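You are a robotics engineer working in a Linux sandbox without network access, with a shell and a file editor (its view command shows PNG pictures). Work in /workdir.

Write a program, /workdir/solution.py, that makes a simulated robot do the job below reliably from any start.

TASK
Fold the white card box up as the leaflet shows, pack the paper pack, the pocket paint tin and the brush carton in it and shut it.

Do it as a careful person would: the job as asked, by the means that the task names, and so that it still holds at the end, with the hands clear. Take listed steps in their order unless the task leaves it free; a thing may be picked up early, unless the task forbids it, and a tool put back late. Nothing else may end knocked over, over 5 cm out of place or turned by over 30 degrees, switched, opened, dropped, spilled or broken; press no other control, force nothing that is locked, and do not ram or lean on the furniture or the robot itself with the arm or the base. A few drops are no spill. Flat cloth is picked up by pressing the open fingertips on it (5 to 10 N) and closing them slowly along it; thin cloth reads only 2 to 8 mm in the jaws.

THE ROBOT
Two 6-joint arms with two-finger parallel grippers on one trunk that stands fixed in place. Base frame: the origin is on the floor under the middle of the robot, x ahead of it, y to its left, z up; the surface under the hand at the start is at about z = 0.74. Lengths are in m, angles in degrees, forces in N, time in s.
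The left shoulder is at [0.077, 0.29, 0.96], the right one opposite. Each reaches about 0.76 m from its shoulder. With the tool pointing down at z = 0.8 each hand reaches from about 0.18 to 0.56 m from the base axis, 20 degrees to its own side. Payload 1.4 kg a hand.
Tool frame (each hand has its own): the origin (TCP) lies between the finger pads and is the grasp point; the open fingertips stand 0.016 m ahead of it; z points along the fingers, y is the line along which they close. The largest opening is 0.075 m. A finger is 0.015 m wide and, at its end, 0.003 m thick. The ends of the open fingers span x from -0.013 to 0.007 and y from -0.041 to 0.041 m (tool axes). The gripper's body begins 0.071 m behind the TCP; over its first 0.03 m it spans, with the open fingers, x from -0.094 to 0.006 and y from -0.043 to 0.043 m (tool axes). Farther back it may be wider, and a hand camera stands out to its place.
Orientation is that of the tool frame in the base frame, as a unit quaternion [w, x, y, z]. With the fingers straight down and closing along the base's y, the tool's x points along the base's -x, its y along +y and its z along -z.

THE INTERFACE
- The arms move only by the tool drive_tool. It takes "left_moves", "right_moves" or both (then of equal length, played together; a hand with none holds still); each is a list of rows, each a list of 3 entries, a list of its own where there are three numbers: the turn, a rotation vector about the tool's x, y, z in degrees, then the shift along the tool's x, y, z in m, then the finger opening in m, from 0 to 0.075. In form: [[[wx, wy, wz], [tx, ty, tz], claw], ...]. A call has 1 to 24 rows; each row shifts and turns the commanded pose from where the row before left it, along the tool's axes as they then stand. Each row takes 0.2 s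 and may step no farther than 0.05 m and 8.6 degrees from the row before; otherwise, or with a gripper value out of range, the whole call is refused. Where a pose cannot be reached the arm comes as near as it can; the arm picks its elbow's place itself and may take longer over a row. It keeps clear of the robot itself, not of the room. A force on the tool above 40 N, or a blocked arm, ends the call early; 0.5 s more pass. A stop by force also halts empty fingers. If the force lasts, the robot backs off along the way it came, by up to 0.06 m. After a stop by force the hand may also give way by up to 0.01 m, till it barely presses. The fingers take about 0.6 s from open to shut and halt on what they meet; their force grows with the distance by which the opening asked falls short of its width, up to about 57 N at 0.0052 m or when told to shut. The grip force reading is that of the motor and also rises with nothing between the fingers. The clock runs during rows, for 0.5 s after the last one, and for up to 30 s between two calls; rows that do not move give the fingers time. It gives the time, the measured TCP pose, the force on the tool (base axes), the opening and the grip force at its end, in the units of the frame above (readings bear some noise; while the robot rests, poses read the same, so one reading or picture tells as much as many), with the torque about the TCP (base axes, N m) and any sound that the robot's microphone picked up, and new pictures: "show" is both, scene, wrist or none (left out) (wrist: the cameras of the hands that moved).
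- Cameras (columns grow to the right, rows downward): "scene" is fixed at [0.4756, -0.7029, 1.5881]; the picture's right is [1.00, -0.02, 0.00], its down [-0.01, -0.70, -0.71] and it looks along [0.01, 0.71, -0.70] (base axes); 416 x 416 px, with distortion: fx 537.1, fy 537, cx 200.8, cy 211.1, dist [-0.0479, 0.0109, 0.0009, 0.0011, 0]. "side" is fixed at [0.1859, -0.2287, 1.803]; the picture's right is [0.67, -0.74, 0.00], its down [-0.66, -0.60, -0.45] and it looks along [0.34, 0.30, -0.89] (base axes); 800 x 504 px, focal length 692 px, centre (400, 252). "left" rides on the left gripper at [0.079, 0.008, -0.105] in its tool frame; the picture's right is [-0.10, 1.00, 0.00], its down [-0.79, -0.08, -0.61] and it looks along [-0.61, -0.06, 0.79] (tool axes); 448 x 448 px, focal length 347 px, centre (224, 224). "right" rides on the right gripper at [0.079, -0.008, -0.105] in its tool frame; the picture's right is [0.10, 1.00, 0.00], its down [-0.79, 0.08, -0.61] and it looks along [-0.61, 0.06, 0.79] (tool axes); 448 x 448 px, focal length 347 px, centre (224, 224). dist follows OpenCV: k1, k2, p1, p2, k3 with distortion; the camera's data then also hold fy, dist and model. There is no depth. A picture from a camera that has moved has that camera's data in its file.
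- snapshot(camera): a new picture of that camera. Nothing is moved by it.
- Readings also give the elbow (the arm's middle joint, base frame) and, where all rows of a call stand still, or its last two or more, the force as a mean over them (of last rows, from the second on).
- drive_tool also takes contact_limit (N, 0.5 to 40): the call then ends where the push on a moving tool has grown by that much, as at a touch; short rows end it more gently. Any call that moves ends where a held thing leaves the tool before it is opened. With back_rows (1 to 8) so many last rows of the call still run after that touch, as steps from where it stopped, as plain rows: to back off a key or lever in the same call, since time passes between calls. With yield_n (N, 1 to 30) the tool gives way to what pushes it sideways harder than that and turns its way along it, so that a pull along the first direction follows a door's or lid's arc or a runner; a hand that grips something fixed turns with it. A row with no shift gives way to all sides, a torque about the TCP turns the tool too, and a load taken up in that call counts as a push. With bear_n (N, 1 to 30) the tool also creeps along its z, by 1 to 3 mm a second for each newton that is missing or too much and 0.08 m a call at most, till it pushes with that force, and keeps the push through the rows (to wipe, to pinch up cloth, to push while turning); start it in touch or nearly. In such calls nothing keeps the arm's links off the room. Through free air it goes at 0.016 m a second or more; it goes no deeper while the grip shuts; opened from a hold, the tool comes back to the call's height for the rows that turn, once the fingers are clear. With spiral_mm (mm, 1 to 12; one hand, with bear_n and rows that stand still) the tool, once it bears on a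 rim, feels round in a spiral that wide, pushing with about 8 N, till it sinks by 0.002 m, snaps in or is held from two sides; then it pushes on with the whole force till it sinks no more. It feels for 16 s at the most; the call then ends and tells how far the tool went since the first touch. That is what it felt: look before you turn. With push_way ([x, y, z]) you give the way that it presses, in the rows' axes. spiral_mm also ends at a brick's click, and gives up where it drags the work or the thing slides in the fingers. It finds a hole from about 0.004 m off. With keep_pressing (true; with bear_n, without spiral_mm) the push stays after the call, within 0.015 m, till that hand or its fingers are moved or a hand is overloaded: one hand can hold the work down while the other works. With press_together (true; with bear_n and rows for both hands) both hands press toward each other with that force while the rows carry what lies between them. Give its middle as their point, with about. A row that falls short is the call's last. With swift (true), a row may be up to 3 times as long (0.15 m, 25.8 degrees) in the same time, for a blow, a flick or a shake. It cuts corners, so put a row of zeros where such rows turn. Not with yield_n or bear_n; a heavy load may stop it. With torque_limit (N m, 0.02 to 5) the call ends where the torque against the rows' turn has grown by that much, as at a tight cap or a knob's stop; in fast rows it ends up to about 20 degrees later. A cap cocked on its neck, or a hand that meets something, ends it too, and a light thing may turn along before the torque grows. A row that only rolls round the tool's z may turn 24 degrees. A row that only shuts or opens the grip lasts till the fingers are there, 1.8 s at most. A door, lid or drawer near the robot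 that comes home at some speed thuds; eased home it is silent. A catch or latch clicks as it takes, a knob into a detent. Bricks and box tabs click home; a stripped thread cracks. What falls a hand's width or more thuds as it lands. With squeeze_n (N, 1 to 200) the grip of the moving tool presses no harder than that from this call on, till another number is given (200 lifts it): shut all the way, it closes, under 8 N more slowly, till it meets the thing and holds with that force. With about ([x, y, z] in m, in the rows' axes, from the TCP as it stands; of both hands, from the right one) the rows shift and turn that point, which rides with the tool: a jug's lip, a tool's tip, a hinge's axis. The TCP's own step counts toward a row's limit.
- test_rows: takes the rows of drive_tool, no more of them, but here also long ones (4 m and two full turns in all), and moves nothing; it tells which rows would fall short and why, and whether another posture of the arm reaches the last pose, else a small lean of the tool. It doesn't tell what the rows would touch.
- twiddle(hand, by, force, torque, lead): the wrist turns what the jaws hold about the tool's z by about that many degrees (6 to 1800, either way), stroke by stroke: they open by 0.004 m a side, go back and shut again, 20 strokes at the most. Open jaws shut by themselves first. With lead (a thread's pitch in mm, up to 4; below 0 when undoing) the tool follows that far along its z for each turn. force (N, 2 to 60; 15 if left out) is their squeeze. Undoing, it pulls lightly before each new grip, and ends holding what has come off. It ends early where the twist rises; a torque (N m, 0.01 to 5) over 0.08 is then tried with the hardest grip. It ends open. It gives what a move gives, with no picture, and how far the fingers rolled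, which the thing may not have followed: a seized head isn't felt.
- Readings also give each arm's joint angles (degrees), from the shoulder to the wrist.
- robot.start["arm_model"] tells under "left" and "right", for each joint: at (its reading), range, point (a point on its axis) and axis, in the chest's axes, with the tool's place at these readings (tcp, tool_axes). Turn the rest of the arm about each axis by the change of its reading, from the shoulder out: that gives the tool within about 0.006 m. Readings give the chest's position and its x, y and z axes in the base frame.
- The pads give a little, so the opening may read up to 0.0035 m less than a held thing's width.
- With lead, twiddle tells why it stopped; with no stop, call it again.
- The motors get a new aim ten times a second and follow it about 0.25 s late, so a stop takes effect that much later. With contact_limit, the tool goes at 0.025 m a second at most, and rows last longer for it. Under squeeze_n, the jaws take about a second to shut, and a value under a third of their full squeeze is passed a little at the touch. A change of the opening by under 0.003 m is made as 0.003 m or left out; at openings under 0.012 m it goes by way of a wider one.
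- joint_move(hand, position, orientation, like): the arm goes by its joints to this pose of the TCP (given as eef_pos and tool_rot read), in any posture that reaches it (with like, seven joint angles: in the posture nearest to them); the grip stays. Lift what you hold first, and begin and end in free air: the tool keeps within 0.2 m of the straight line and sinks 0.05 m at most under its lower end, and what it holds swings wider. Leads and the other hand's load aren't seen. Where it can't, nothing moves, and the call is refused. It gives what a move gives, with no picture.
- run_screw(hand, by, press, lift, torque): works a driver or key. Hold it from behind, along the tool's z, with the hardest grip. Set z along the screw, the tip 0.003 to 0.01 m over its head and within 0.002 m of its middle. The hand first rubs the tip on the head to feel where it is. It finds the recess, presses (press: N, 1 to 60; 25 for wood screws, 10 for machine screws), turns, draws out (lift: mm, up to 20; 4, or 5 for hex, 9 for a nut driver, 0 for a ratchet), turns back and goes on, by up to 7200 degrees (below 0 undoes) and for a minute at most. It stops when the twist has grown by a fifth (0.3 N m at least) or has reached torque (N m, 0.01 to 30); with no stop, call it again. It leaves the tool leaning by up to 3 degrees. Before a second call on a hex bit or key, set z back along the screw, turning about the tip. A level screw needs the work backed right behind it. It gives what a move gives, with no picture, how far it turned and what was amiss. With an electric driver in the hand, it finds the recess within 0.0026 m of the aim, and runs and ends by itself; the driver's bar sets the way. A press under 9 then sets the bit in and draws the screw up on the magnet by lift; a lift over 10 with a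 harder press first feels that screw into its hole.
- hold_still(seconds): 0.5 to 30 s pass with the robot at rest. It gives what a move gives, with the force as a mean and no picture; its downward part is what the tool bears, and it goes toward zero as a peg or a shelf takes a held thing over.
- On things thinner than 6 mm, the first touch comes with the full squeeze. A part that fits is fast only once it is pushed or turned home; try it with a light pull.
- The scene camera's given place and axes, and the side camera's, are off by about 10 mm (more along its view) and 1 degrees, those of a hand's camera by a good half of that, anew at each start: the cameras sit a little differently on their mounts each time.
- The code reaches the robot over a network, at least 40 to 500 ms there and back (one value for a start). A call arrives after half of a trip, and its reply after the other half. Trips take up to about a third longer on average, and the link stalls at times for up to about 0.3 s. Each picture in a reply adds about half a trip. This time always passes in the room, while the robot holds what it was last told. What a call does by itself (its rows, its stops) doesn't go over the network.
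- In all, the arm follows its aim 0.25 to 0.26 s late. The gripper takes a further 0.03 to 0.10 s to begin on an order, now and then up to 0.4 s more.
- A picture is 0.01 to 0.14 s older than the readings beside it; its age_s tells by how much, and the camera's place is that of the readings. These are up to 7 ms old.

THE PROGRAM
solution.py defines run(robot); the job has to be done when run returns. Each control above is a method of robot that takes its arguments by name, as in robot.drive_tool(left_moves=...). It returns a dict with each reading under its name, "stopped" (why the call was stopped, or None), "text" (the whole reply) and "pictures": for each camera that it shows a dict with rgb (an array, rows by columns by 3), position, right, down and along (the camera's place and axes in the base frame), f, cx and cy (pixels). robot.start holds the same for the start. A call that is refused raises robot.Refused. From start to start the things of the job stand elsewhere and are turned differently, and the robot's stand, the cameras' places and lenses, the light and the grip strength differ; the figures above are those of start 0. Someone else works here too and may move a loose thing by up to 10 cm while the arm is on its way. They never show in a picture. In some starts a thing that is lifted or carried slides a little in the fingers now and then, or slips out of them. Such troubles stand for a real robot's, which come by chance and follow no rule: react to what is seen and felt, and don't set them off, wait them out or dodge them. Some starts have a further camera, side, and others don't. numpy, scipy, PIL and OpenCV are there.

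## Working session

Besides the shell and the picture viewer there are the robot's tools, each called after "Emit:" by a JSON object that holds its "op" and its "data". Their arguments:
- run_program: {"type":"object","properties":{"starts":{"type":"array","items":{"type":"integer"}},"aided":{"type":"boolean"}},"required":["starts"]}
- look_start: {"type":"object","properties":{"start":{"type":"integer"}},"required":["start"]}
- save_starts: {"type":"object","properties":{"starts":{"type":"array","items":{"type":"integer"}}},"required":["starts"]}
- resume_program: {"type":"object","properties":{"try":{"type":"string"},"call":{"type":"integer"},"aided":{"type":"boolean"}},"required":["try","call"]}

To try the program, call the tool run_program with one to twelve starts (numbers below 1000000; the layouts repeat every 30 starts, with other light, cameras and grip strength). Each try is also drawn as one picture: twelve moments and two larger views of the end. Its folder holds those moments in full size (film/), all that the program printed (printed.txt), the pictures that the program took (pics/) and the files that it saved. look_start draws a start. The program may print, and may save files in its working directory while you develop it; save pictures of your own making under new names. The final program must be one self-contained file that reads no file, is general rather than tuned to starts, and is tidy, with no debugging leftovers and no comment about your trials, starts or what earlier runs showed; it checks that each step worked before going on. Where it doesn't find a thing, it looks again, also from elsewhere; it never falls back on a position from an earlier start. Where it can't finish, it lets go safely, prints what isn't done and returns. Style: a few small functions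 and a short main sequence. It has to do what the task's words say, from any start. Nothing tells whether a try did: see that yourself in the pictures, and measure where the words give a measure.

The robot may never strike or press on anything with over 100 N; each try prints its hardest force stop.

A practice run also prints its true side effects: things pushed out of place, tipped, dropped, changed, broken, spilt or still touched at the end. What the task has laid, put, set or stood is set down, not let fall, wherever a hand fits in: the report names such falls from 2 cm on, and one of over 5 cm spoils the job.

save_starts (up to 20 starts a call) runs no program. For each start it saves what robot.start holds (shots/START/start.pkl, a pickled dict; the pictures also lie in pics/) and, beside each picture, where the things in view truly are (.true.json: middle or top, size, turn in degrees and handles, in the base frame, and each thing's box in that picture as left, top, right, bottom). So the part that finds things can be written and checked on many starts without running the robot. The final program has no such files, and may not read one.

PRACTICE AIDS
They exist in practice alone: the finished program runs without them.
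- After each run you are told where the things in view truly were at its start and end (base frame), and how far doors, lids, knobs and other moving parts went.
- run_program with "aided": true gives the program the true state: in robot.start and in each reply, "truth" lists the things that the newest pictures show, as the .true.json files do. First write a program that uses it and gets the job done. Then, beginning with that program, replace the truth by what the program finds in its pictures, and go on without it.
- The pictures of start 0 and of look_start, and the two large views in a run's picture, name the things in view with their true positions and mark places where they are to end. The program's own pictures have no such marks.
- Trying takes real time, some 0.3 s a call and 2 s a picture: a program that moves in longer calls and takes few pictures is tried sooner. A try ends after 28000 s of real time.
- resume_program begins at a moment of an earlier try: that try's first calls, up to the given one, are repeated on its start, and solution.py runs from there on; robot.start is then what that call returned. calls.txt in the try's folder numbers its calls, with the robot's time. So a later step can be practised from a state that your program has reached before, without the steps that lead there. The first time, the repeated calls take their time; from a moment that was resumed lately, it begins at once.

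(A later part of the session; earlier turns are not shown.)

```bash
cd /workdir && cat c_box.py c_see.py
```

```text
from c_arm import *

# ---------------------------------------------------------------- the box

CARD = 0.0028


def mirrored(corners):
    return [(-x, y) for x, y in corners[::-1]]


def whole(half):
    return half + mirrored(half)


def pair(name, parent, pivot, axis, corners):
    """A panel on the right of the blank and its twin on the left."""
    twin = parent.replace("right", "left")
    return {"right " + name: (parent, pivot, axis, corners),
            "left " + name: (twin, (-pivot[0], pivot[1]), (axis[0], -axis[1]), mirrored(corners))}


# Panels of the flat blank in mm, x across and y toward the lid: parent, point and axis of the crease, corners.
PANELS = {
    "base": (None, (0, 0), (1, 0), whole([(86.5, -76.5), (86.5, 76.5)])),
    **pair("side", "base", (86.5, 0), (0, -1), [(86.5, -73.2), (136.2, -73.2), (136.2, 73.2), (86.5, 73.2)]),
    **pair("front ear", "right side", (112, -73.2), (-1, 0),
           [(89.5, -132.1), (124.1, -132.1), (134.3, -112), (134.3, -73.2), (89.5, -73.2)]),
    **pair("back ear", "right side", (112, 73.2), (1, 0),
           [(89.3, 73.2), (134.2, 73.2), (134.2, 111.4), (124.1, 131.4), (89.3, 131.4)]),
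    "front": ("base", (0, -76.5), (-1, 0), whole([(87.5, -126.6), (87.3, -76.5)])),
    "top": ("front", (0, -126.6), (-1, 0), whole([(83.4, -133.5), (83.4, -126.6)])),
    "inner": ("top", (0, -133.5), (-1, 0),
              whole([(31, -180.2), (32, -183.2), (62, -183.2), (63, -180.2), (80.6, -180.2), (83.3, -133.5)])),
    "back": ("base", (0, 76.5), (1, 0), whole([(86.2, 76.5), (86.2, 126.5)])),
    "lid": ("back", (0, 126.5), (1, 0), whole([(82.1, 126.5), (82.1, 269.6)])),
    **pair("wing", "lid", (82.1, 198), (0, -1), [(82.1, 132.7), (90.5, 136.2), (99.2, 141.8), (108.7, 153.2),
                                                  (116.6, 166.6), (123, 180.1), (122.7, 246.9), (82.1, 263.1)]),
    "flap": ("lid", (0, 269.6), (1, 0), whole([(76.3, 269.6), (64.3, 311)])),
}
SLOT = [(29, -71.2), (29, -66.9), (65, -66.9), (65, -71.2)]
NAMES = list(PANELS)


class Blank:
    """The shape of the blank: a map of its panels and points along their edges."""

    SCALE, MARGIN = 2000, 0.33

    def __init__(self):
        size = int(2 * self.MARGIN * self.SCALE)
        self.map = np.full((size, size), -1, np.int16)
        outlines = [(k, PANELS[name][3]) for k, name in enumerate(NAMES)] + [(0, SLOT), (0, mirrored(SLOT))]
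        for n, (k, corners) in enumerate(outlines):
            cv2.fillPoly(self.map, [self.cell(np.array(corners) / 1000)], k if n < len(NAMES) else -1)
        points, normals, owners = [], [], []
        for k, corners in outlines:
            for a, b in zip(np.array(corners), np.roll(corners, -1, axis=0)):
                length = np.linalg.norm(b - a)
                count = int(length / 4.2)
                for along in 1.5 + (np.arange(count) + 0.5) / max(count, 1) * (length - 3):
                    points.append([*(a + (b - a) * along / length) / 1000, 0])
                    normals.append([(b - a)[1] / length, (a - b)[0] / length, 0])
                    owners.append(k)
        self.points, self.normals, self.owners = np.array(points), np.array(normals), np.array(owners)
        beyond = self.panel_at(self.points + 0.0012 * self.normals)
        self.crease = np.where(beyond < 0, -1, np.maximum(beyond, self.owners))
        self.carries = np.eye(len(NAMES), dtype=bool)
        for k, name in enumerate(NAMES[1:], 1):
            self.carries[:, k] |= self.carries[:, NAMES.index(PANELS[name][0])]

    def cell(self, points):
        return np.clip(np.rint((points[..., :2] + self.MARGIN) * self.SCALE), 0, len(self.map) - 1).astype(np.int32)

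    def panel_at(self, points):
        cells = self.cell(points)
        return self.map[cells[..., 1], cells[..., 0]]


BLANK = Blank()


class Box:
    """The box at a place (x, y in mm, yaw) with its creases at given angles."""

    def __init__(self, place, angles):
        self.centre, self.axes = np.array([place[0] / 1000, place[1] / 1000, TABLE]), yaw(place[2])
        self.yaw, self.angles = place[2], np.array(angles, float)
        turns, shifts = [self.axes], [self.centre + CARD / 2 * UP]
        pivots, hinges = [self.centre], [UP]
        for name, angle in zip(NAMES[1:], self.angles[1:]):
            parent, pivot, axis, _ = PANELS[name]
            R, t = turns[NAMES.index(parent)], shifts[NAMES.index(parent)]
            pivots.append(R @ [pivot[0] / 1000, pivot[1] / 1000, 0] + t)
            hinges.append(R @ [*axis, 0])
            turns.append(R @ about([*axis, 0], angle))
            shifts.append(pivots[-1] - turns[-1] @ [pivot[0] / 1000, pivot[1] / 1000, 0])
        self.turns, self.shifts, self.pivots, self.hinges = map(np.array, (turns, shifts, pivots, hinges))

    def __getitem__(self, name):
        return self.angles[NAMES.index(name)]

    def at(self, x, y, z=0.0):
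        """A point given in mm in the box's axes, above the table."""
        return self.centre + self.axes @ [x, y, z] / 1000

    def local(self, point):
        return 1000 * self.axes.T @ (point - self.centre)

    def surface(self):
        """Points all over the panels."""
        grid = np.stack(np.meshgrid(np.arange(-0.135, 0.14, 0.006), np.arange(-0.183, 0.315, 0.006), [0.0]), axis=-1)
        points = np.r_[grid[BLANK.panel_at(grid) >= 0], BLANK.points]
        owners = np.r_[BLANK.panel_at(points[:-len(BLANK.points)]), BLANK.owners]
        return np.einsum("nij,nj->ni", self.turns[owners], points) + self.shifts[owners]

    def first_hit(self, origin, rays, before=np.inf):
        """The panel that each ray meets first, or -1."""
        local = np.einsum("kji,nj->kni", self.turns, rays)
        start = np.einsum("kji,kj->ki", self.turns, origin - self.shifts)[:, None]
        reach = -start[..., 2] / np.where(np.abs(local[..., 2]) < 1e-9, 1e-9, local[..., 2])
        met = BLANK.panel_at(start + reach[..., None] * local) == np.arange(len(NAMES))[:, None]
        reach = np.where(met & (reach > 0) & (reach < before), reach, np.inf)
        return np.where(np.isfinite(reach.min(0)), reach.argmin(0), -1)

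    def edges(self, camera, unsure=()):
        """Edge points that a camera sees: place, direction, panel, and whether the picture darkens beyond them."""
        use = (BLANK.crease < 0) | (self.angles[BLANK.crease] > 30)
        use &= ~BLANK.carries[[NAMES.index(name) for name in unsure]].any(0)[BLANK.owners]
        face = np.repeat([[1], [-1]], use.sum(), axis=0)
        use = np.tile(np.nonzero(use)[0], 2)
        owners, eye = BLANK.owners[use], camera.position
        R = self.turns[owners]
        rays = np.einsum("nij,nj->ni", R, BLANK.points[use]) + self.shifts[owners] - eye
        outward, normal = np.einsum("nij,nj->ni", R, BLANK.normals[use]), face * R[:, :, 2]
        points, along, depth = eye + rays + normal * CARD / 2, cross(normal, outward), np.linalg.norm(rays, axis=1)
        aside = cross(rays, along)
        aside *= 0.0015 / np.linalg.norm(aside, axis=1, keepdims=True)
        cut = (BLANK.crease[use] < 0) & (-np.sum(outward * rays, axis=1) * CARD * camera.focal[0] > 3 * depth ** 2)
        seen = camera.sees(points)
        cut, plain = seen & cut, seen & ~cut & (np.sum(normal * rays, axis=1) < -0.08 * depth)
        cut[cut] = (self.first_hit(eye, rays[cut], 0.98) < 0) & (self.first_hit(eye, (rays - 2 * aside)[cut]) >= 0)
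        plain[plain] = self.first_hit(eye, (rays - 0.002 * outward)[plain]) == owners[plain]
        seen = cut | plain
        return points[seen], along[seen], owners[seen], cut[seen] | (self.first_hit(eye, (rays + aside)[seen]) < 0)
from c_box import *

# ---------------------------------------------------------------- pictures

APEX = np.array([[0.004, -0.0392, 0.0], [0.004, 0.0392, 0.0]])    # corners of the open fingers, from TIP


class Picture:
    """One picture with its camera; the camera's pose follows the calibration."""

    def __init__(self, name, data, robot):
        self.name, self.rgb = name, np.asarray(data["rgb"])
        self.focal = np.array([data["f"], data.get("fy", data["f"])])
        self.middle = np.array([data["cx"], data["cy"]]) - 0.5
        self.dist = np.zeros(5) if data.get("dist") is None else np.array(data["dist"], float)
        self.given = squared([data["right"], data["down"], data["along"]]), np.array(data["position"], float)
        self.axes, self.position = self.given
        self.arm = getattr(robot, name, None)
        self.limbs = np.concatenate([arm.limbs() for arm in robot.arms if arm is not self.arm])
        logs = np.log(cv2.GaussianBlur(self.rgb.astype(np.float32), (0, 0), 0.6) + 12)
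        self.white = logs.mean(2) - 1.5 * np.maximum(0, cv2.blur(logs[..., 1] - logs[..., 0], (2, 2)))
        self.hidden = np.zeros(self.white.shape, bool)
        if self.arm:
            self.q, self.load = self.arm.q, self.arm.load(self.arm.q)
            tip, R = self.arm.forward(self.q)[:2]
            self.given = self.given[0] @ R, R.T @ (self.given[1] - tip)
            self.hidden = self.gripper()

    def gripper(self):
        """Pixels that the hand's own dark gripper covers."""
        value = cv2.blur(self.rgb.max(2), (3, 3))
        dark = (value < np.median(value[400:]) + 32).astype(np.uint8)
        dark[:135], dark[385:] = 0, 1
        _, labels = cv2.connectedComponents(cv2.morphologyEx(dark, cv2.MORPH_OPEN, np.ones((3, 3))))
        return cv2.dilate((labels == labels[-1, 0]).astype(np.uint8), np.ones((13, 13))) > 0

    def mount(self, error):
        """The camera's axes and place with their errors (a turn in degrees and a shift in mm, in its own axes)."""
        axes, position = self.given
        return turn(np.radians(error[:3])).T @ axes, position + axes.T @ error[3:] / 1000

    def calibrate(self, error):
        """Set the camera's pose; gives its turn and shift per unit of each error."""
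        axes, position = self.mount(error[-6:])
        spins, shifts = np.zeros((0, 3)), np.zeros((0, 3))
        if self.arm:
            tip, R, points, joints = self.arm.forward(self.q + self.arm.bend(self.load, error))
            axes, position = axes @ R.T, tip + R @ position
            rates = np.radians(np.r_[np.eye(6), np.eye(6), np.eye(6)[1:4] * self.load[:, None]])
            spins, shifts = rates @ joints, rates @ cross(joints, position - points)
        self.axes, self.position = axes, position
        return np.r_[spins, np.radians(axes), np.zeros((3, 3))], np.r_[shifts, np.zeros((3, 3)), axes / 1000]

    def project(self, points):
        local = (points - self.position) @ self.axes.T
        flat = np.clip(local[..., :2] / np.maximum(local[..., 2:], 0.01), -2, 2)
        (k1, k2, p1, p2, k3), x, y = self.dist, flat[..., 0], flat[..., 1]
        r2 = x * x + y * y
        flat = flat * (1 + r2 * (k1 + r2 * (k2 + r2 * k3)))[..., None] + np.stack(
            [2 * p1 * x * y + p2 * (r2 + 2 * x * x), p1 * (r2 + 2 * y * y) + 2 * p2 * x * y], axis=-1)
        return flat * self.focal + self.middle

    def slopes(self, points):
        """Pixels per metre that the points move."""
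        return np.stack([self.project(points + 1e-4 * e) - self.project(points - 1e-4 * e)
                         for e in np.eye(3)], axis=-1) / 2e-4

    def sees(self, points):
        """Which points lie in the picture and behind no arm."""
        pixels = np.rint(self.project(points)).astype(int)
        rays = points - self.position
        depth = np.linalg.norm(rays, axis=1)
        seen = np.all((pixels > 3) & (pixels < np.array(self.white.shape[::-1]) - 4), axis=1)
        seen &= rays @ self.axes[2] > 0.6 * depth
        seen[seen] = ~self.hidden[pixels[seen, 1], pixels[seen, 0]]
        balls = self.limbs[:, :3] - self.position
        along = (rays / depth[:, None]) @ balls.T
        blocked = (np.sum(balls ** 2, axis=1) - along ** 2 < self.limbs[:, 3] ** 2) & (along > 0)
        return seen & ~np.any(blocked & (along < depth[:, None] + 0.02), axis=1)

    def gradient(self, blur):
        """Directions of the picture's edges, of unit length where they are distinct."""
        smooth = cv2.GaussianBlur(self.white, (0, 0), blur)
        slope = np.dstack([cv2.Sobel(smooth, -1, 1, 0), cv2.Sobel(smooth, -1, 0, 1)]) / 8
        size = np.linalg.norm(slope, axis=2, keepdims=True)
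        return slope / np.maximum(size, 0.1 / blur) * ~self.hidden[..., None]

    def normals(self, points, along):
        """Pixels of edge points, and the edges' outward normals there."""
        pixels = self.project(points)
        tangent = self.project(points + 1e-4 * along) - pixels
        return pixels, tangent[:, ::-1] * [-1, 1] / np.linalg.norm(tangent, axis=1, keepdims=True)

    def nearest_edges(self, pixels, normals, free, reach):
        """How far along its normal each point has an edge, and whether it has one."""
        steps = np.arange(-reach - 1.5, reach + 1.6, 0.5)
        values = 0
        for side in (-1.2, 0, 1.2):
            spots = (pixels + side * normals[:, ::-1] * [1, -1])[:, None] + steps[:, None] * normals[:, None]
            values = values + map_coordinates(self.white, [spots[..., 1], spots[..., 0]], order=1, mode="nearest") / 3
        values = np.exp(values)
        drop = (values[:, :-4] - values[:, 4:]) / values.max(1, keepdims=True)
        drop, steps = np.where(free[:, None], drop, np.abs(drop)), steps[2:-2]
        peaks = (drop[:, 1:-1] >= drop[:, :-2]) & (drop[:, 1:-1] > drop[:, 2:])
        best = np.argmax(peaks * np.minimum(drop[:, 1:-1], 0.3 + 0.1 * drop[:, 1:-1])
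                         * np.exp(-0.5 * (steps[1:-1] / reach) ** 2), axis=1)
        rows = np.arange(len(best))
        a, b, c = drop[rows, best], drop[rows, best + 1], drop[rows, best + 2]
        offsets = steps[best + 1] + 0.25 * (a - c) / np.minimum(a - 2 * b + c, -1e-9)
        return offsets, peaks[rows, best] & (b > 0.05)


def lookup(image, pixels):
    size = np.array(image.shape[1::-1])
    cells = np.clip(np.rint(pixels).astype(int), 0, size - 1)
    return image[cells[..., 1], cells[..., 0]] * np.all((pixels >= 0) & (pixels < size), axis=-1)[..., None]


def fingertips(pictures):
    """Pixels of the two open fingertips, from pictures with changing backgrounds."""
    value = np.max([cv2.blur(picture.rgb.max(2), (2, 2), anchor=(0, 0)) for picture in pictures], axis=0).astype(float)
    tips = []
    for first in (80, 260):
        window = value[135:265, first:first + 115]
        dark = np.percentile(window[-20:], 5)
        level = dark + 0.45 * (np.percentile(window[:70], 30) - dark)
        _, labels = cv2.connectedComponents((window < level).astype(np.uint8))
        rows, columns = np.nonzero(labels == np.bincount(labels[-1], labels[-1] > 0).argmax())
        tips.append([first + 0.5 + columns[rows < rows.min() + 4].mean(), 135 + np.sort(rows)[2]])
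    return np.array(tips)


# ---------------------------------------------------------------- estimation

class World:
    """Kalman filter over the errors of arms and cameras, the place of the box and its crease angles."""

    PARTS = {"left": slice(0, 21), "right": slice(21, 42), "scene": slice(42, 48), "side": slice(48, 54)}
    PLACE, ANGLES = slice(54, 57), slice(57, 57 + len(NAMES))

    def __init__(self, robot):
        self.robot = robot
        fixed = [0.8, 0.8, 0.8, 8, 8, 15]
        spread = np.r_[Arm.SPREAD, Arm.SPREAD, fixed, fixed, 30, 30, 5, np.full(len(NAMES), 0.01)]
        self.state, self.cover = np.zeros(len(spread)), np.diag(spread ** 2)
        self.publish(self.state)

    def publish(self, state):
        self.state = state
        self.box = Box(state[self.PLACE], state[self.ANGLES])
        for arm in self.robot.arms:
            arm.error = state[self.PARTS[arm.name]]

    def reset(self, indices, values, spread):
        """Forget what is known about some numbers of the state."""
        indices, state = np.arange(len(self.state))[indices], self.state.copy()
        self.cover[indices, :] = self.cover[:, indices] = 0
        self.cover[indices, indices], state[indices] = np.square(spread), values
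        self.publish(state)

    def loosen(self, distance, degrees):
        """The box may have slid, and its folds may have shifted."""
        spread = np.zeros(len(self.state))
        spread[self.PLACE], spread[self.ANGLES] = (distance, distance, degrees), 1.5 * (self.box.angles > 8)
        self.cover = self.cover + np.diag(spread ** 2)

    def expect(self, name, angle, spread=4.0):
        self.reset([self.ANGLES.start + NAMES.index(name)], angle, spread)

    def linearise(self, picture, state, unsure=()):
        """Visible edge points of the box in a picture, and how their pixels change with the state."""
        box, part = Box(state[self.PLACE], state[self.ANGLES]), self.PARTS[picture.name]
        spins, shifts = picture.calibrate(state[part])
        points, along, owners, free = box.edges(picture, unsure)
        motion = np.zeros((len(points), len(state), 3))
        motion[:, part] = -shifts - cross(spins[None], (points - picture.position)[:, None])
        motion[:, self.ANGLES] = np.radians(cross(box.hinges[None], points[:, None] - box.pivots))
        motion[:, self.ANGLES] *= BLANK.carries.T[owners][..., None]
        motion[:, self.PLACE] = np.eye(3) / 1000
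        motion[:, self.PLACE.stop - 1] = motion[:, self.ANGLES.start]
        depth = np.linalg.norm(points - picture.position, axis=1)
        noise = np.hypot(1.8, 0.0012 * picture.focal[0] / depth) * np.where(free, 1.0, 1.5)
        return (*picture.normals(points, along), free, noise, picture.slopes(points) @ motion.transpose(0, 2, 1))

    def search(self, picture, unsure):
        """The state that fits best on a coarse grid over the three least certain directions."""
        pixels, normals, free, _, J = (part[::2] for part in self.linearise(picture, self.state, unsure))
        root = np.linalg.cholesky(self.cover)
        _, sizes, ways = np.linalg.svd(J.reshape(-1, len(root)) @ root / np.sqrt(len(pixels)), full_matrices=False)
        if sizes[0] < 2:
            return self.state
        pitch = max(2.0, np.prod(sizes[:3]) ** (1 / 3) / 3.5)
        grid = np.stack(np.meshgrid(*[np.arange(-int(3 * size / pitch), int(3 * size / pitch) + 1) * pitch / size
                                      for size in sizes[:3]]), axis=-1).reshape(-1, 3)
        grid = grid[np.sum(grid ** 2, axis=1) < 10]
        moves = root @ ways[:3].T
        match = -np.sum(lookup(picture.gradient(0.7 * pitch), pixels + np.einsum("nik,gk->gni", J @ moves, grid))
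                        * normals, axis=-1)
        score = np.where(free, match * np.abs(match), 0.4 * match ** 2).sum(1) - 0.5 * np.sum(grid ** 2, axis=1)
        return self.state + moves @ grid[np.argmax(score)]

    def observe(self, picture, unsure=()):
        """Fit the box's edges to a picture; gives the share of its outline that was found."""
        if picture.arm:
            first = self.PARTS[picture.name].start
            self.reset(slice(first + 6, first + 12), 0.0, Arm.SPREAD[6:12])
        if len(self.linearise(picture, self.state, unsure)[0]) < 25:
            return 0.0
        state, known = self.search(picture, unsure), np.linalg.inv(self.cover)
        for reach in (12, 8, 6, 4, 3, 2.5):
            reach *= 1.0 if picture.arm else 0.6
            pixels, normals, free, noise, J = self.linearise(picture, state, unsure)
            offsets, found = picture.nearest_edges(pixels, normals, free, reach)
            J, step = np.einsum("ni,nik->nk", normals, J), np.zeros(len(state))
            for _ in range(4):
                misses = np.where(found, offsets, 99) - J @ step
                weights = found / (noise * (1 + (misses / (0.3 * reach + 0.3)) ** 2)) ** 2
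                total = known + J.T @ (J * weights[:, None])
                step = np.linalg.solve(total, J.T @ (weights * offsets * found) + known @ (self.state - state))
            state = state + step
        share = np.sum(free & (np.abs(misses) < 1.5)) / max(np.sum(free), 15)
        surprise = (state - self.state) @ known @ (state - self.state)
        self.last = share, surprise, len(free)
        if share > 0.4 and surprise < 80:
            self.cover = np.linalg.inv(total)
            self.cover = (self.cover + self.cover.T) / 2
            self.publish(state)
            return share
        return 0.0

    def relocate(self, pictures, unsure):
        """Fit the box's place, searching farther afield until the pictures agree with it."""
        state, cover, fits = self.state, self.cover, []
        for slid, order in itertools.product(((7, 1.5), (20, 5), (45, 10)), (1, -1)):
            self.state, self.cover = state, cover.copy()
            self.loosen(*slid)
            shares = [self.observe(picture, unsure) for picture in pictures[::order]][::order]
            fits.append((self.match(pictures, [{}], unsure)[0] + 10 * shares[0], -len(fits), self.state, self.cover, shares))
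            if shares[0] > 0.75 and min(shares) > 0.5:
                break
        _, _, state, self.cover, shares = max(fits)
        self.publish(state)
        return shares

    def match(self, pictures, choices, unsure=()):
        """How well the pictures agree with each choice of crease angles."""
        scores = np.zeros(len(choices))
        for picture in pictures:
            picture.calibrate(self.state[self.PARTS[picture.name]])
            gradient = picture.gradient(2.2 if picture.arm else 1.2)
            for k, choice in enumerate(choices):
                box = Box(self.state[self.PLACE], [choice.get(name, self.box[name]) for name in NAMES])
                points, along, _, free = box.edges(picture, unsure)
                if len(points):
                    pixels, normals = picture.normals(points, along)
                    fit = -np.sum(lookup(gradient, pixels) * normals, axis=1)
                    scores[k] += np.where(free, np.maximum(fit, 0) ** 2 - 0.4, 0.6 * (fit ** 2 - 0.12)).sum()
        return scores

    def scan(self, pictures, name):
        """Find the angle of a crease, trusting the pictures more than what was expected."""
        index, angles = self.ANGLES.start + NAMES.index(name), np.r_[0:54:3, 54:122:1.5]
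        surprise = (angles - self.state[index]) ** 2 / (self.cover[index, index] + 1)
        scores = self.match(pictures, [{name: angle} for angle in angles]) - 4 * np.log1p(surprise / 4)
        self.expect(name, angles[np.argmax(scores)], 3.0)

    def observe_fingertips(self, pictures):
        """Tie a hand's camera to its fingertips."""
        picture, seen = pictures[0], fingertips(pictures)
        last = self.PARTS[picture.name].stop

        def pixels(error):
            picture.axes, picture.position = picture.mount(error)
            return picture.project(APEX).ravel()

        error = self.state[last - 6:last]
        H = np.zeros((4, len(self.state)))
        H[:, last - 6:last] = np.array([(pixels(error + 0.01 * e) - pixels(error)) / 0.01 for e in np.eye(6)]).T
        gain = self.cover @ H.T @ np.linalg.inv(H @ self.cover @ H.T + 0.5 * np.eye(4))
        self.cover = self.cover - gain @ H @ self.cover
        self.publish(self.state + gain @ (seen.ravel() - pixels(error)))

    def find_blank(self, pictures):
        """Look for the flat blank all over the table."""
        cell, half = 0.004, 82
        grid = np.stack(np.meshgrid(np.arange(-0.1, 1.0, cell), np.arange(-0.55, 0.8, cell), [TABLE + CARD],
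                                    indexing="ij"), axis=-1)[:, :, 0]
        slopes = []
        for picture in pictures:
            picture.calibrate(self.state[self.PARTS[picture.name]])
            view = cv2.remap(picture.white, picture.project(grid).astype(np.float32), None, cv2.INTER_LINEAR)
            view = cv2.GaussianBlur(view, (0, 0), 1.3)
            slope = np.dstack([cv2.Sobel(view, -1, 0, 1), cv2.Sobel(view, -1, 1, 0)]) / 8
            slope /= np.maximum(np.linalg.norm(slope, axis=2, keepdims=True), 0.06)
            slopes.append(slope * picture.sees(grid.reshape(-1, 3)).reshape(grid.shape[:2])[..., None])
        outer = BLANK.panel_at(BLANK.points + 0.006 * BLANK.normals) < 0
        best = (-np.inf,)
        for angle in range(-180, 180, 3):
            cells = np.rint(BLANK.points[outer] @ yaw(angle)[:2].T / cell).astype(int) + half
            pattern = np.zeros((2 * half + 1, 2 * half + 1, 2), np.float32)
            np.add.at(pattern, tuple(cells.T), -BLANK.normals[outer] @ yaw(angle)[:2].T)
            scores = [cv2.matchTemplate(slope, pattern, cv2.TM_CCORR) for slope in slopes]
            score = sum(0.2 * s + 0.8 * cv2.dilate(s, np.ones((7, 7))) for s in scores)
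            i, j = np.unravel_index(score.argmax(), score.shape)
            best = max(best, (score[i, j], *1000 * grid[i + half, j + half, :2], angle))
        self.reset(self.PLACE, best[1:], [20, 20, 3])
        return sum(self.observe(picture) for picture in pictures) > 0
```

```bash
cd /workdir && cat c_job.py c_fold.py
```

```text
from c_see import *

# ---------------------------------------------------------------- moving about and looking

PARK = {"left": (0.20, 0.47, 0.97), "right": (0.20, -0.47, 0.97)}


def azimuth(vector):
    return np.degrees(np.arctan2(vector[1], vector[0]))


def first_reachable(arm, choices):
    """The first list of (tip, orientation, ...) poses that the arm reaches all of."""
    for poses in choices:
        if all(arm.posture(*pose[:2]) is not None for pose in poses):
            return poses
    raise Failed(f"the {arm.name} hand does not reach there")


class Job(Robot):
    def __init__(self, link):
        super().__init__(link)
        self.world = World(self)
        self.fixed = [name for name in ("side", "scene") if name in link.start["pictures"]]

    @property
    def box(self):
        return self.world.box

    def picture(self, name):
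        return Picture(name, self.link.snapshot(camera=name)["pictures"][name], self)

    def rise(self, arm, height):
        tip, R = arm.goal
        if tip[2] < TABLE + height - 0.003:
            self.move(arm, np.r_[tip[:2], TABLE + height], R)

    def travel(self, arm, tip, R, opening=None, height=0.1):
        """Go to a pose by way of free air."""
        self.rise(arm, height)
        above = np.r_[tip[:2], max(tip[2], TABLE + height)]
        q = arm.posture(above, R)
        if q is None or not self.swing(arm, q, opening):
            raise Failed(f"the {arm.name} hand cannot get there")
        if tip[2] < above[2] - 0.001:
            self.move(arm, tip, R)

    def park(self, arm, height=0.1):
        tip = np.array(PARK[arm.name])
        self.travel(arm, tip, tool(azimuth(tip - arm.points[0])), OPEN, height)

    def look(self, arm):
        """Bring the estimate up to date from a hand's camera."""
        picture = self.picture(arm.name)
        self.world.observe(picture)
        self.shown = picture
        return picture

    def calibrate(self, arm, target):
        """Learn the arm's errors from several views of the blank."""
        ahead = azimuth(target - arm.points[0])
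        reach = np.linalg.norm((target - arm.points[0])[:2])
        pictures = []
        for radius, height, roll, lean, aside in ((-0.06, 0.17, 0, 5, 0), (0.0, 0.13, 70, 15, 30), (0.02, 0.1, -70, 15, -30),
                                                  (-0.1, 0.1, 0, 20, 0)):
            tip = arm.points[0] * [1, 1, 0] + yaw(ahead) @ [min(reach, 0.45) + radius, 0, TABLE + height]
            self.travel(arm, tip, tool(ahead + roll, lean, ahead + aside), OPEN)
            pictures.append(self.look(arm))
        self.world.observe_fingertips(pictures)

    def survey(self, arm, names=()):
        """Find the box again after it was handled, and the angle that some creases have kept."""
        world = self.world
        pictures = [self.picture(name) for name in (arm.name, *self.fixed[:1])]
        shares = world.relocate(pictures, names)
        if names:
            for name in names[::-1]:
                world.scan(pictures, name)
            shares += [world.observe(picture) for picture in pictures]
        check(self, pictures, names, shares)

    def pin(self, arm, point, R, push, way):
        """Hold the card down with the shut fingertips, which come in from the side."""
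        self.travel(arm, point + 0.05 * UP - way, R, 0.0)
        if not (self.move(arm, point + 0.012 * UP, step=0.02)
                and self.follow({arm: [(point - 0.003 * UP,), (point, R, None, wrench(push))]}, step=0.008)):
            raise Failed(f"the {arm.name} hand cannot hold the box down")

    def unpin(self, arm, way):
        tip = arm.goal[0]
        self.retreat(arm, [(None, None, None, FREE), (tip + 0.015 * UP,), (tip + 0.07 * UP - way,)])
from dev import check
from c_job import *
from dev import shot, status, felt, true_angle, lean as leaned

# ---------------------------------------------------------------- folding

# Panels that are raised from the table: width, places along the crease (mm) and tilts at which the hand clears the rest.
TILTS = (0, 12, -12, 24, -24, 36)
FLAT = {"left side": (49.7, (30, 50, 0, -30), TILTS), "right side": (49.7, (30, 50, 0, -30), TILTS),
        "left wing": (40.7, (15,), TILTS), "right wing": (40.7, (15,), TILTS),
        "flap": (41.4, (-25,), (0, 12, 24)), "inner": (50.1, (-18,), (13, 24))}


class Crease:
    """A panel whose crease lies on the table, seen in a cut across the crease."""

    def __init__(self, box, name, along=0.0, blade=1, tilt=0.0):
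        k = NAMES.index(name)
        self.name, self.hold = name, (along, blade, tilt)
        self.creases = ("top", "inner") if name == "inner" else (name,)
        self.axis = box.hinges[k]
        self.out = cross(UP, self.axis)
        way = box.axes[:, 1] if abs(self.axis @ box.axes[:, 1]) > 0.5 else box.axes[:, 0]
        self.origin = np.mean([box.pivots[NAMES.index(n)] for n in self.creases], axis=0) + along / 1000 * way
        self.width, self.angle = FLAT[name][0], sum(box[n] for n in self.creases)
        self.upright = tool(azimuth(blade * self.axis), tilt, azimuth(blade * self.axis))

    def point(self, out, up):
        """A point out from the crease and up from the table, in mm."""
        return np.r_[self.origin[:2], TABLE] + (out * self.out + up * UP) / 1000

    def arc(self, angle, radius, behind=0.0):
        """A point on the panel folded to an angle, or behind it."""
        return self.origin + about(self.axis, angle) @ (radius * self.out - behind * UP) / 1000

    def expect(self, bot, angle, spread):
        bot.world.expect(self.name, angle - sum(bot.box[name] for name in self.creases[:-1]), spread)

    def hand(self, lean):
        """Jaws across the crease, turned about it the way that the panel folds."""
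        return about(self.axis, lean) @ self.upright

    def straddle(self, inner, outer, depth=0.0):
        """Tip, turn and opening that put the inner fingertip on one point, and the outer pad on another."""
        span = outer - inner
        lean = np.degrees(np.arctan2(span[2], span @ self.out) - np.arcsin(depth / np.linalg.norm(span)))
        opening = np.sqrt(span @ span - depth ** 2)
        return inner + about(self.axis, lean) @ self.out * opening / 2, self.hand(lean), opening


def reach_crease(bot, arm, name):
    """A place along the crease and a turn of the hand at which it can do all its work there."""
    poses = [(28, 0, -3), (15, 80, 0), (-45, 80, 0), (10, 15, 18), (5, 20, 35), (-15, 25, 35), (-35, 5, 10)]
    for tilt, along, blade in itertools.product(FLAT[name][2], FLAT[name][1], (1, -1)):
        crease = Crease(bot.box, name, along, blade, tilt)
        if all(arm.posture(crease.point(out, up), crease.hand(lean)) is not None for out, up, lean in poses):
            return crease
    raise Failed(f"the {name} is out of reach")


def sprung(peak):
    """The angle that a crease keeps after it was bent to a peak."""
    return max(0.68 * (peak - 18), 0.0)


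def bear_down(bot, arm, tip, R, push, aside=0.0):
    """Lower the open jaws onto the card and press."""
    low = tip + 0.012 * UP
    bot.follow({arm: [(np.r_[(tip + aside)[:2], arm.goal[0][2]], R, OPEN), (low + aside,)]}, step=0.02)
    bot.follow({arm: [(low - 0.004 * UP,), (tip - 0.001 * UP,), (tip - 0.002 * UP, R, OPEN, push)]}, step=0.006, swing=4)


def lift_off(bot, arm, crease):
    tip = arm.goal[0]
    bot.retreat(arm, [(None, None, OPEN, arm.push / 2), (None, None, OPEN, FREE), (tip + 0.01 * UP,), (tip + 0.015 * UP,),
                      (crease.point(12, 75), crease.hand(0))])


def prise(bot, arm, crease, most=46, squeeze=12):
    """Lift a panel by its edge, with the inner fingertip holding the card down."""
    start = crease.angle if crease.angle > 4 else 0
    edge = crease.arc(start, crease.width, 1.4)
    depth = edge[2] - TABLE
    inner = edge + (CARD - depth) * UP - (OPEN - 0.007) * crease.out
    tip, R, _ = crease.straddle(inner, edge + 0.007 * crease.out, depth)
    bear_down(bot, arm, tip, R, wrench(-19 * UP, 0.5 * (inner - tip)))
    tip, R, span = crease.straddle(inner, edge, depth)
    bot.follow({arm: [(tip - 0.002 * UP, R, span - 0.015)] * 3}, squeeze_n=squeeze)
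    t = '%.0f/%.0f gf%.0f' % (1000 * arm.width, 1000 * span, arm.grip)
    crease.expect(bot, crease.angle + 3, 6)
    if arm.width > span - 0.011:
        inner = edge + (CARD - depth) * UP - arm.width * crease.out
        steps = []
        for share in np.linspace(1, 6, 6) / 6:
            angle = start + most * share
            edge = crease.arc(angle, crease.width, 1.4)
            tip, R, span = crease.straddle(inner, edge, depth)
            raising = about(crease.axis, angle) @ UP * 4 * min((angle - start) / 15, 1)
            steps.append((tip - 0.002 * UP, R, span - 0.015,
                          wrench(-27 * UP - 4.5 * share * crease.out, inner - tip) + wrench(raising, edge - tip)))
        bot.play({arm: arm.track(steps, 0.05, 16)})
        if arm.grip > 2:
            R = arm.pose[1]
            height = 0.004 + arm.width * abs(R[2, 1]) + depth * abs(R[2, 2])
            crease.expect(bot, max(sprung(np.degrees(np.arcsin(min(1000 * height / crease.width, 1)))), start), 3)
        print('  prise', t, 'lean %.0f g%.0f/%.0f gf%.0f' % (leaned(bot, arm, crease), 1000 * arm.width, 1000 * arm.opening, arm.grip),
              [true_angle(bot, n) for n in crease.creases], 'guess %.0f' % bot.box[crease.name])
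    lift_off(bot, arm, crease)


def pinch(bot, arm, crease):
    """Close the jaws on a raised panel while they lift it; gives how far from the crease they hold it, or None."""
    R = crease.hand(0)
    depth = min(crease.arc(crease.angle, crease.width, 1.4)[2] - TABLE - 0.004, 0.03)

    def pose(angle, gap=None):
        slant = np.radians(angle)
        gap = depth / np.tan(slant) + CARD / np.sin(slant) if gap is None else gap
        return crease.arc(angle, crease.width, 1.4) - depth * UP - crease.out * gap / 2, R, max(gap - 0.003, 0)

    tip = pose(crease.angle, OPEN - 0.026)[0]
    bot.follow({arm: [(np.r_[tip[:2], arm.goal[0][2]], R, OPEN), (tip,)]}, step=0.015)
    angles = np.degrees(np.arctan2(1, np.linspace(1 / np.tan(np.radians(crease.angle)), 0, 9)))
    bot.follow({arm: [pose(angle) for angle in angles]}, step=0.012)
    bot.follow({arm: [(None, None, 0.0)] * 4})
    status(bot, 'pinched %.0f gf%.0f' % (1000 * depth, arm.grip), [arm])
    return crease.width - 1000 * depth if arm.width > 0.001 else None


def farthest(arm, crease, radius):
    """How far the hand can turn a pinched panel."""
    most = 115
    while most < 130 and arm.posture(crease.arc(most + 5, radius), crease.hand(most - 80)) is not None:
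        most += 5
    return most


def bend(bot, arm, crease, radius, most):
    """Turn a pinched panel past upright and back."""
    path = [(crease.arc(angle, radius), crease.hand(angle - 90), 0.0) for angle in np.linspace(90, most, 8)]
    bot.follow({arm: [(*pose, np.r_[-2 * UP, 0.3 * crease.axis]) for pose in path[1:]]}, swing=8)
    bot.link.hold_still(seconds=3)
    status(bot, 'bent %d' % most, [arm])
    bot.follow({arm: [(*pose, FREE) for pose in path[-2::-1]]}, swing=8)
    crease.expect(bot, sprung(most), 8)


def crush(bot, arm, crease, most, hold=3, press=25):
    """Push a standing panel over with the outer finger, while the inner fingertip holds the card down."""
    radius = 0.6 * crease.width
    depth = (crease.width - radius) / 1000
    inner = crease.point(-crease.width - 3, 2.8)
    steps = []
    for angle in np.linspace(crease.angle, most, 12):
        contact, beyond = (crease.width, depth) if angle < 122 else (radius, 0.0)
        tip, R, span = crease.straddle(inner, crease.arc(angle, contact, 1.4), beyond)
        outer = 2 * tip - inner
        load = np.interp(angle, [crease.angle, 100, 150], [0, 5, 11]) * (about(crease.axis, angle) @ UP)
        steps.append((tip, R, span - 0.001, wrench(-press * UP - load, inner - tip) + wrench(load, outer - tip)))
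    tip, R, _ = crease.straddle(inner, inner + OPEN * about(crease.axis, 6) @ crease.out)
    bear_down(bot, arm, tip, R, wrench(-19 * UP, inner - tip), 0.016 * crease.out)
    bot.play({arm: arm.track(steps, 0.05, 12)})
    bot.link.hold_still(seconds=hold)
    status(bot, 'crushed %.0f gf%.0f' % (leaned(bot, arm, crease), arm.grip), [arm])
    bot.play({arm: arm.track([(*step[:3], step[3] * share) for step, share in zip(steps[::-2], (1, 1, 0.8, 0.6, 0.4))], 0.05, 12)})
    crease.expect(bot, sprung(most - 5), 8)
    lift_off(bot, arm, crease)


def let_go(bot, arm):
    tip = arm.goal[0]
    bot.follow({arm: [(tip, None, 0.03, FREE)] * 2 + [(tip, None, OPEN), (np.r_[tip[:2], TABLE + 0.085],)]})


def find_crease(bot, arm, name):
    """Hover over a panel and measure it."""
    crease = reach_crease(bot, arm, name)
    bot.travel(arm, crease.point(12 if crease.angle < 60 else -45, 80), crease.hand(0), OPEN, 0.08)
    bot.survey(arm, crease.creases)
    return Crease(bot.box, name, *crease.hold)


def take_panel(bot, arm, name):
    """Raise a panel until the jaws hold it upright; gives its crease and the radius held."""
    for _ in range(8):
        crease = find_crease(bot, arm, name)
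        if crease.angle < 23:
            prise(bot, arm, crease)
        elif radius := pinch(bot, arm, crease):
            crease.expect(bot, sprung(90), 8)
            return crease, radius
        else:
            crease.expect(bot, crease.angle, 12)
            let_go(bot, arm)
    raise Failed(f"the {name} does not come up")


def fold_panel(bot, arm, name, wanted, peak):
    """Fold a panel so far past upright that it keeps the wanted angle when it springs back."""
    crushed = 0
    for _ in range(12):
        crease = find_crease(bot, arm, name)
        if crease.angle > wanted - 2 * crushed:
            return
        if crease.angle < 23:
            prise(bot, arm, crease)
        elif crease.angle > 62:
            crush(bot, arm, crease, peak + 3 * crushed)
            crushed += 1
        else:
            if radius := pinch(bot, arm, crease):
                bend(bot, arm, crease, radius, min(peak, farthest(arm, crease, radius)))
            else:
                crease.expect(bot, crease.angle, 12)
            let_go(bot, arm)
    raise Failed(f"the {name} does not stay up")


def carry(bot, arm, place):
    """Slide the box that the hand holds to another place."""
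    world, (tip, R), centre = bot.world, arm.goal, bot.box.centre
    start = world.state[world.PLACE].copy()
    change = np.r_[place[:2] - start[:2], wrap(place[2] - start[2])]
    shares = np.linspace(0, 1, 3 + int(abs(change[2]) / 10))[1:]
    bot.follow({arm: [(centre + np.r_[change[:2], 0] * share / 1000 + yaw(change[2] * share) @ (tip - centre),
                       yaw(change[2] * share) @ R) for share in shares]}, step=0.012, swing=4)
    world.reset(world.PLACE, start + change, [6, 6, 2])


def ear_line(box, name, angle):
    """The foot of an ear's crease, and the way that the ear points when it is turned by an angle."""
    across, along = 1 if "right" in name else -1, 1 if "back" in name else -1
    return box.at(86.5 * across, 73.2 * along), yaw(across * along * angle) @ box.axes[:, 1] * along


def turn_ear(bot, arm, name, most):
    """Pinch an ear and turn it into the box."""
    def pose(angle, height=0.027):
        foot, way = ear_line(bot.box, name, angle)
        return foot + 0.042 * way + height * UP, tool(azimuth(way if "left" in name else -way))

    bot.move(arm, *pose(bot.box[name]), step=0.02)
    bot.move(arm, opening=0.0)
    status(bot, 'ear', [arm])
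    if arm.width > 0.001:
        bot.follow({arm: [pose(angle) for angle in np.linspace(bot.box[name], most, 20)] + [()] * 12}, swing=8)
        status(bot, 'turned', bot.arms)
        bot.follow({arm: [pose(angle) for angle in np.linspace(most, sprung(most), 9)]}, swing=8)
        bot.world.expect(name, sprung(most) - 4, 6)
    bot.follow({arm: [(None, None, 0.04)] * 3 + [(arm.goal[0] + 0.05 * UP,)]})


def squeeze_ear(bot, arm, name, most):
    """Squeeze an ear toward its side wall, with the jaws round the outside of their corner."""
    def pose(angle, height=0.022, slack=0.0):
        half = np.radians(90 - angle / 2)
        foot, way = ear_line(bot.box, name, 90 + angle / 2)
        return (foot + (0.036 * np.cos(half) - 0.005 - slack / 2) * way + height * UP, tool(azimuth(-way)),
                0.072 * np.sin(half) + CARD + slack, wrench(2 * np.sin(half) * way * (slack == 0)))

    start, rest = bot.box[name], sprung(most) - 4
    bot.follow({arm: [pose(start, 0.075, 0.018), pose(start, 0.022, 0.018)]}, step=0.02, swing=8)
    bot.follow({arm: [pose(angle) for angle in np.linspace(start, most, 12)] + [()] * 15}, swing=8)
    status(bot, 'squeezed', bot.arms); shot(bot, arm, 'squeezed', None)
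    bot.follow({arm: [pose(angle, 0.022, 0.004) for angle in np.linspace(most, rest, 7)]
                + [pose(rest, 0.022, 0.018), pose(rest, 0.075, 0.018)]}, swing=8)
    bot.world.expect(name, rest, 6)


def fold_ear(bot, name, wanted):
    """Fold an ear in while the right hand holds the card down; on the far side the fingers do not fit behind it."""
    left, right = bot.arms
    far = "right" in name
    for again in range(3):
        foot, way = ear_line(bot.box, name, bot.box[name])
        bot.travel(left, foot + 0.042 * way + 0.075 * UP, tool(azimuth(-way if far else way)), 0.06, 0.075)
        axes, most = bot.box.axes, wanted + 69 + 4 * again
        hold = bot.box.at(-40 if far else 40, -105 if "back" in name else -160, 2.8)
        bot.pin(right, hold, axes @ tool(0, 45, 60), -22 * UP, 0.055 * axes[:, 1])
        bot.survey(left)
        if bot.box[name] < 60 or not far:
            turn_ear(bot, left, name, 130 if far else most)
        if bot.box[name] > 60 and far:
            squeeze_ear(bot, left, name, most)
        bot.unpin(right, 0.065 * axes[:, 1])
        bot.park(right)
        bot.survey(left, (name,))
        if bot.box[name] > wanted - 4 - 2 * again:
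            return
    raise Failed(f"the {name} does not stay folded")


def fold_inner(bot, place):
    """Crease the inner wall, and set the box in place by it."""
    arm = bot.left
    for _ in range(3):
        crease, radius = take_panel(bot, arm, "inner")
        carry(bot, arm, place)
        crease = Crease(bot.box, "inner", *crease.hold)
        bend(bot, arm, crease, radius, farthest(arm, crease, radius))
        let_go(bot, arm)
        if find_crease(bot, arm, "inner").angle > 58:
            return
    raise Failed("the inner wall does not stay creased")
```

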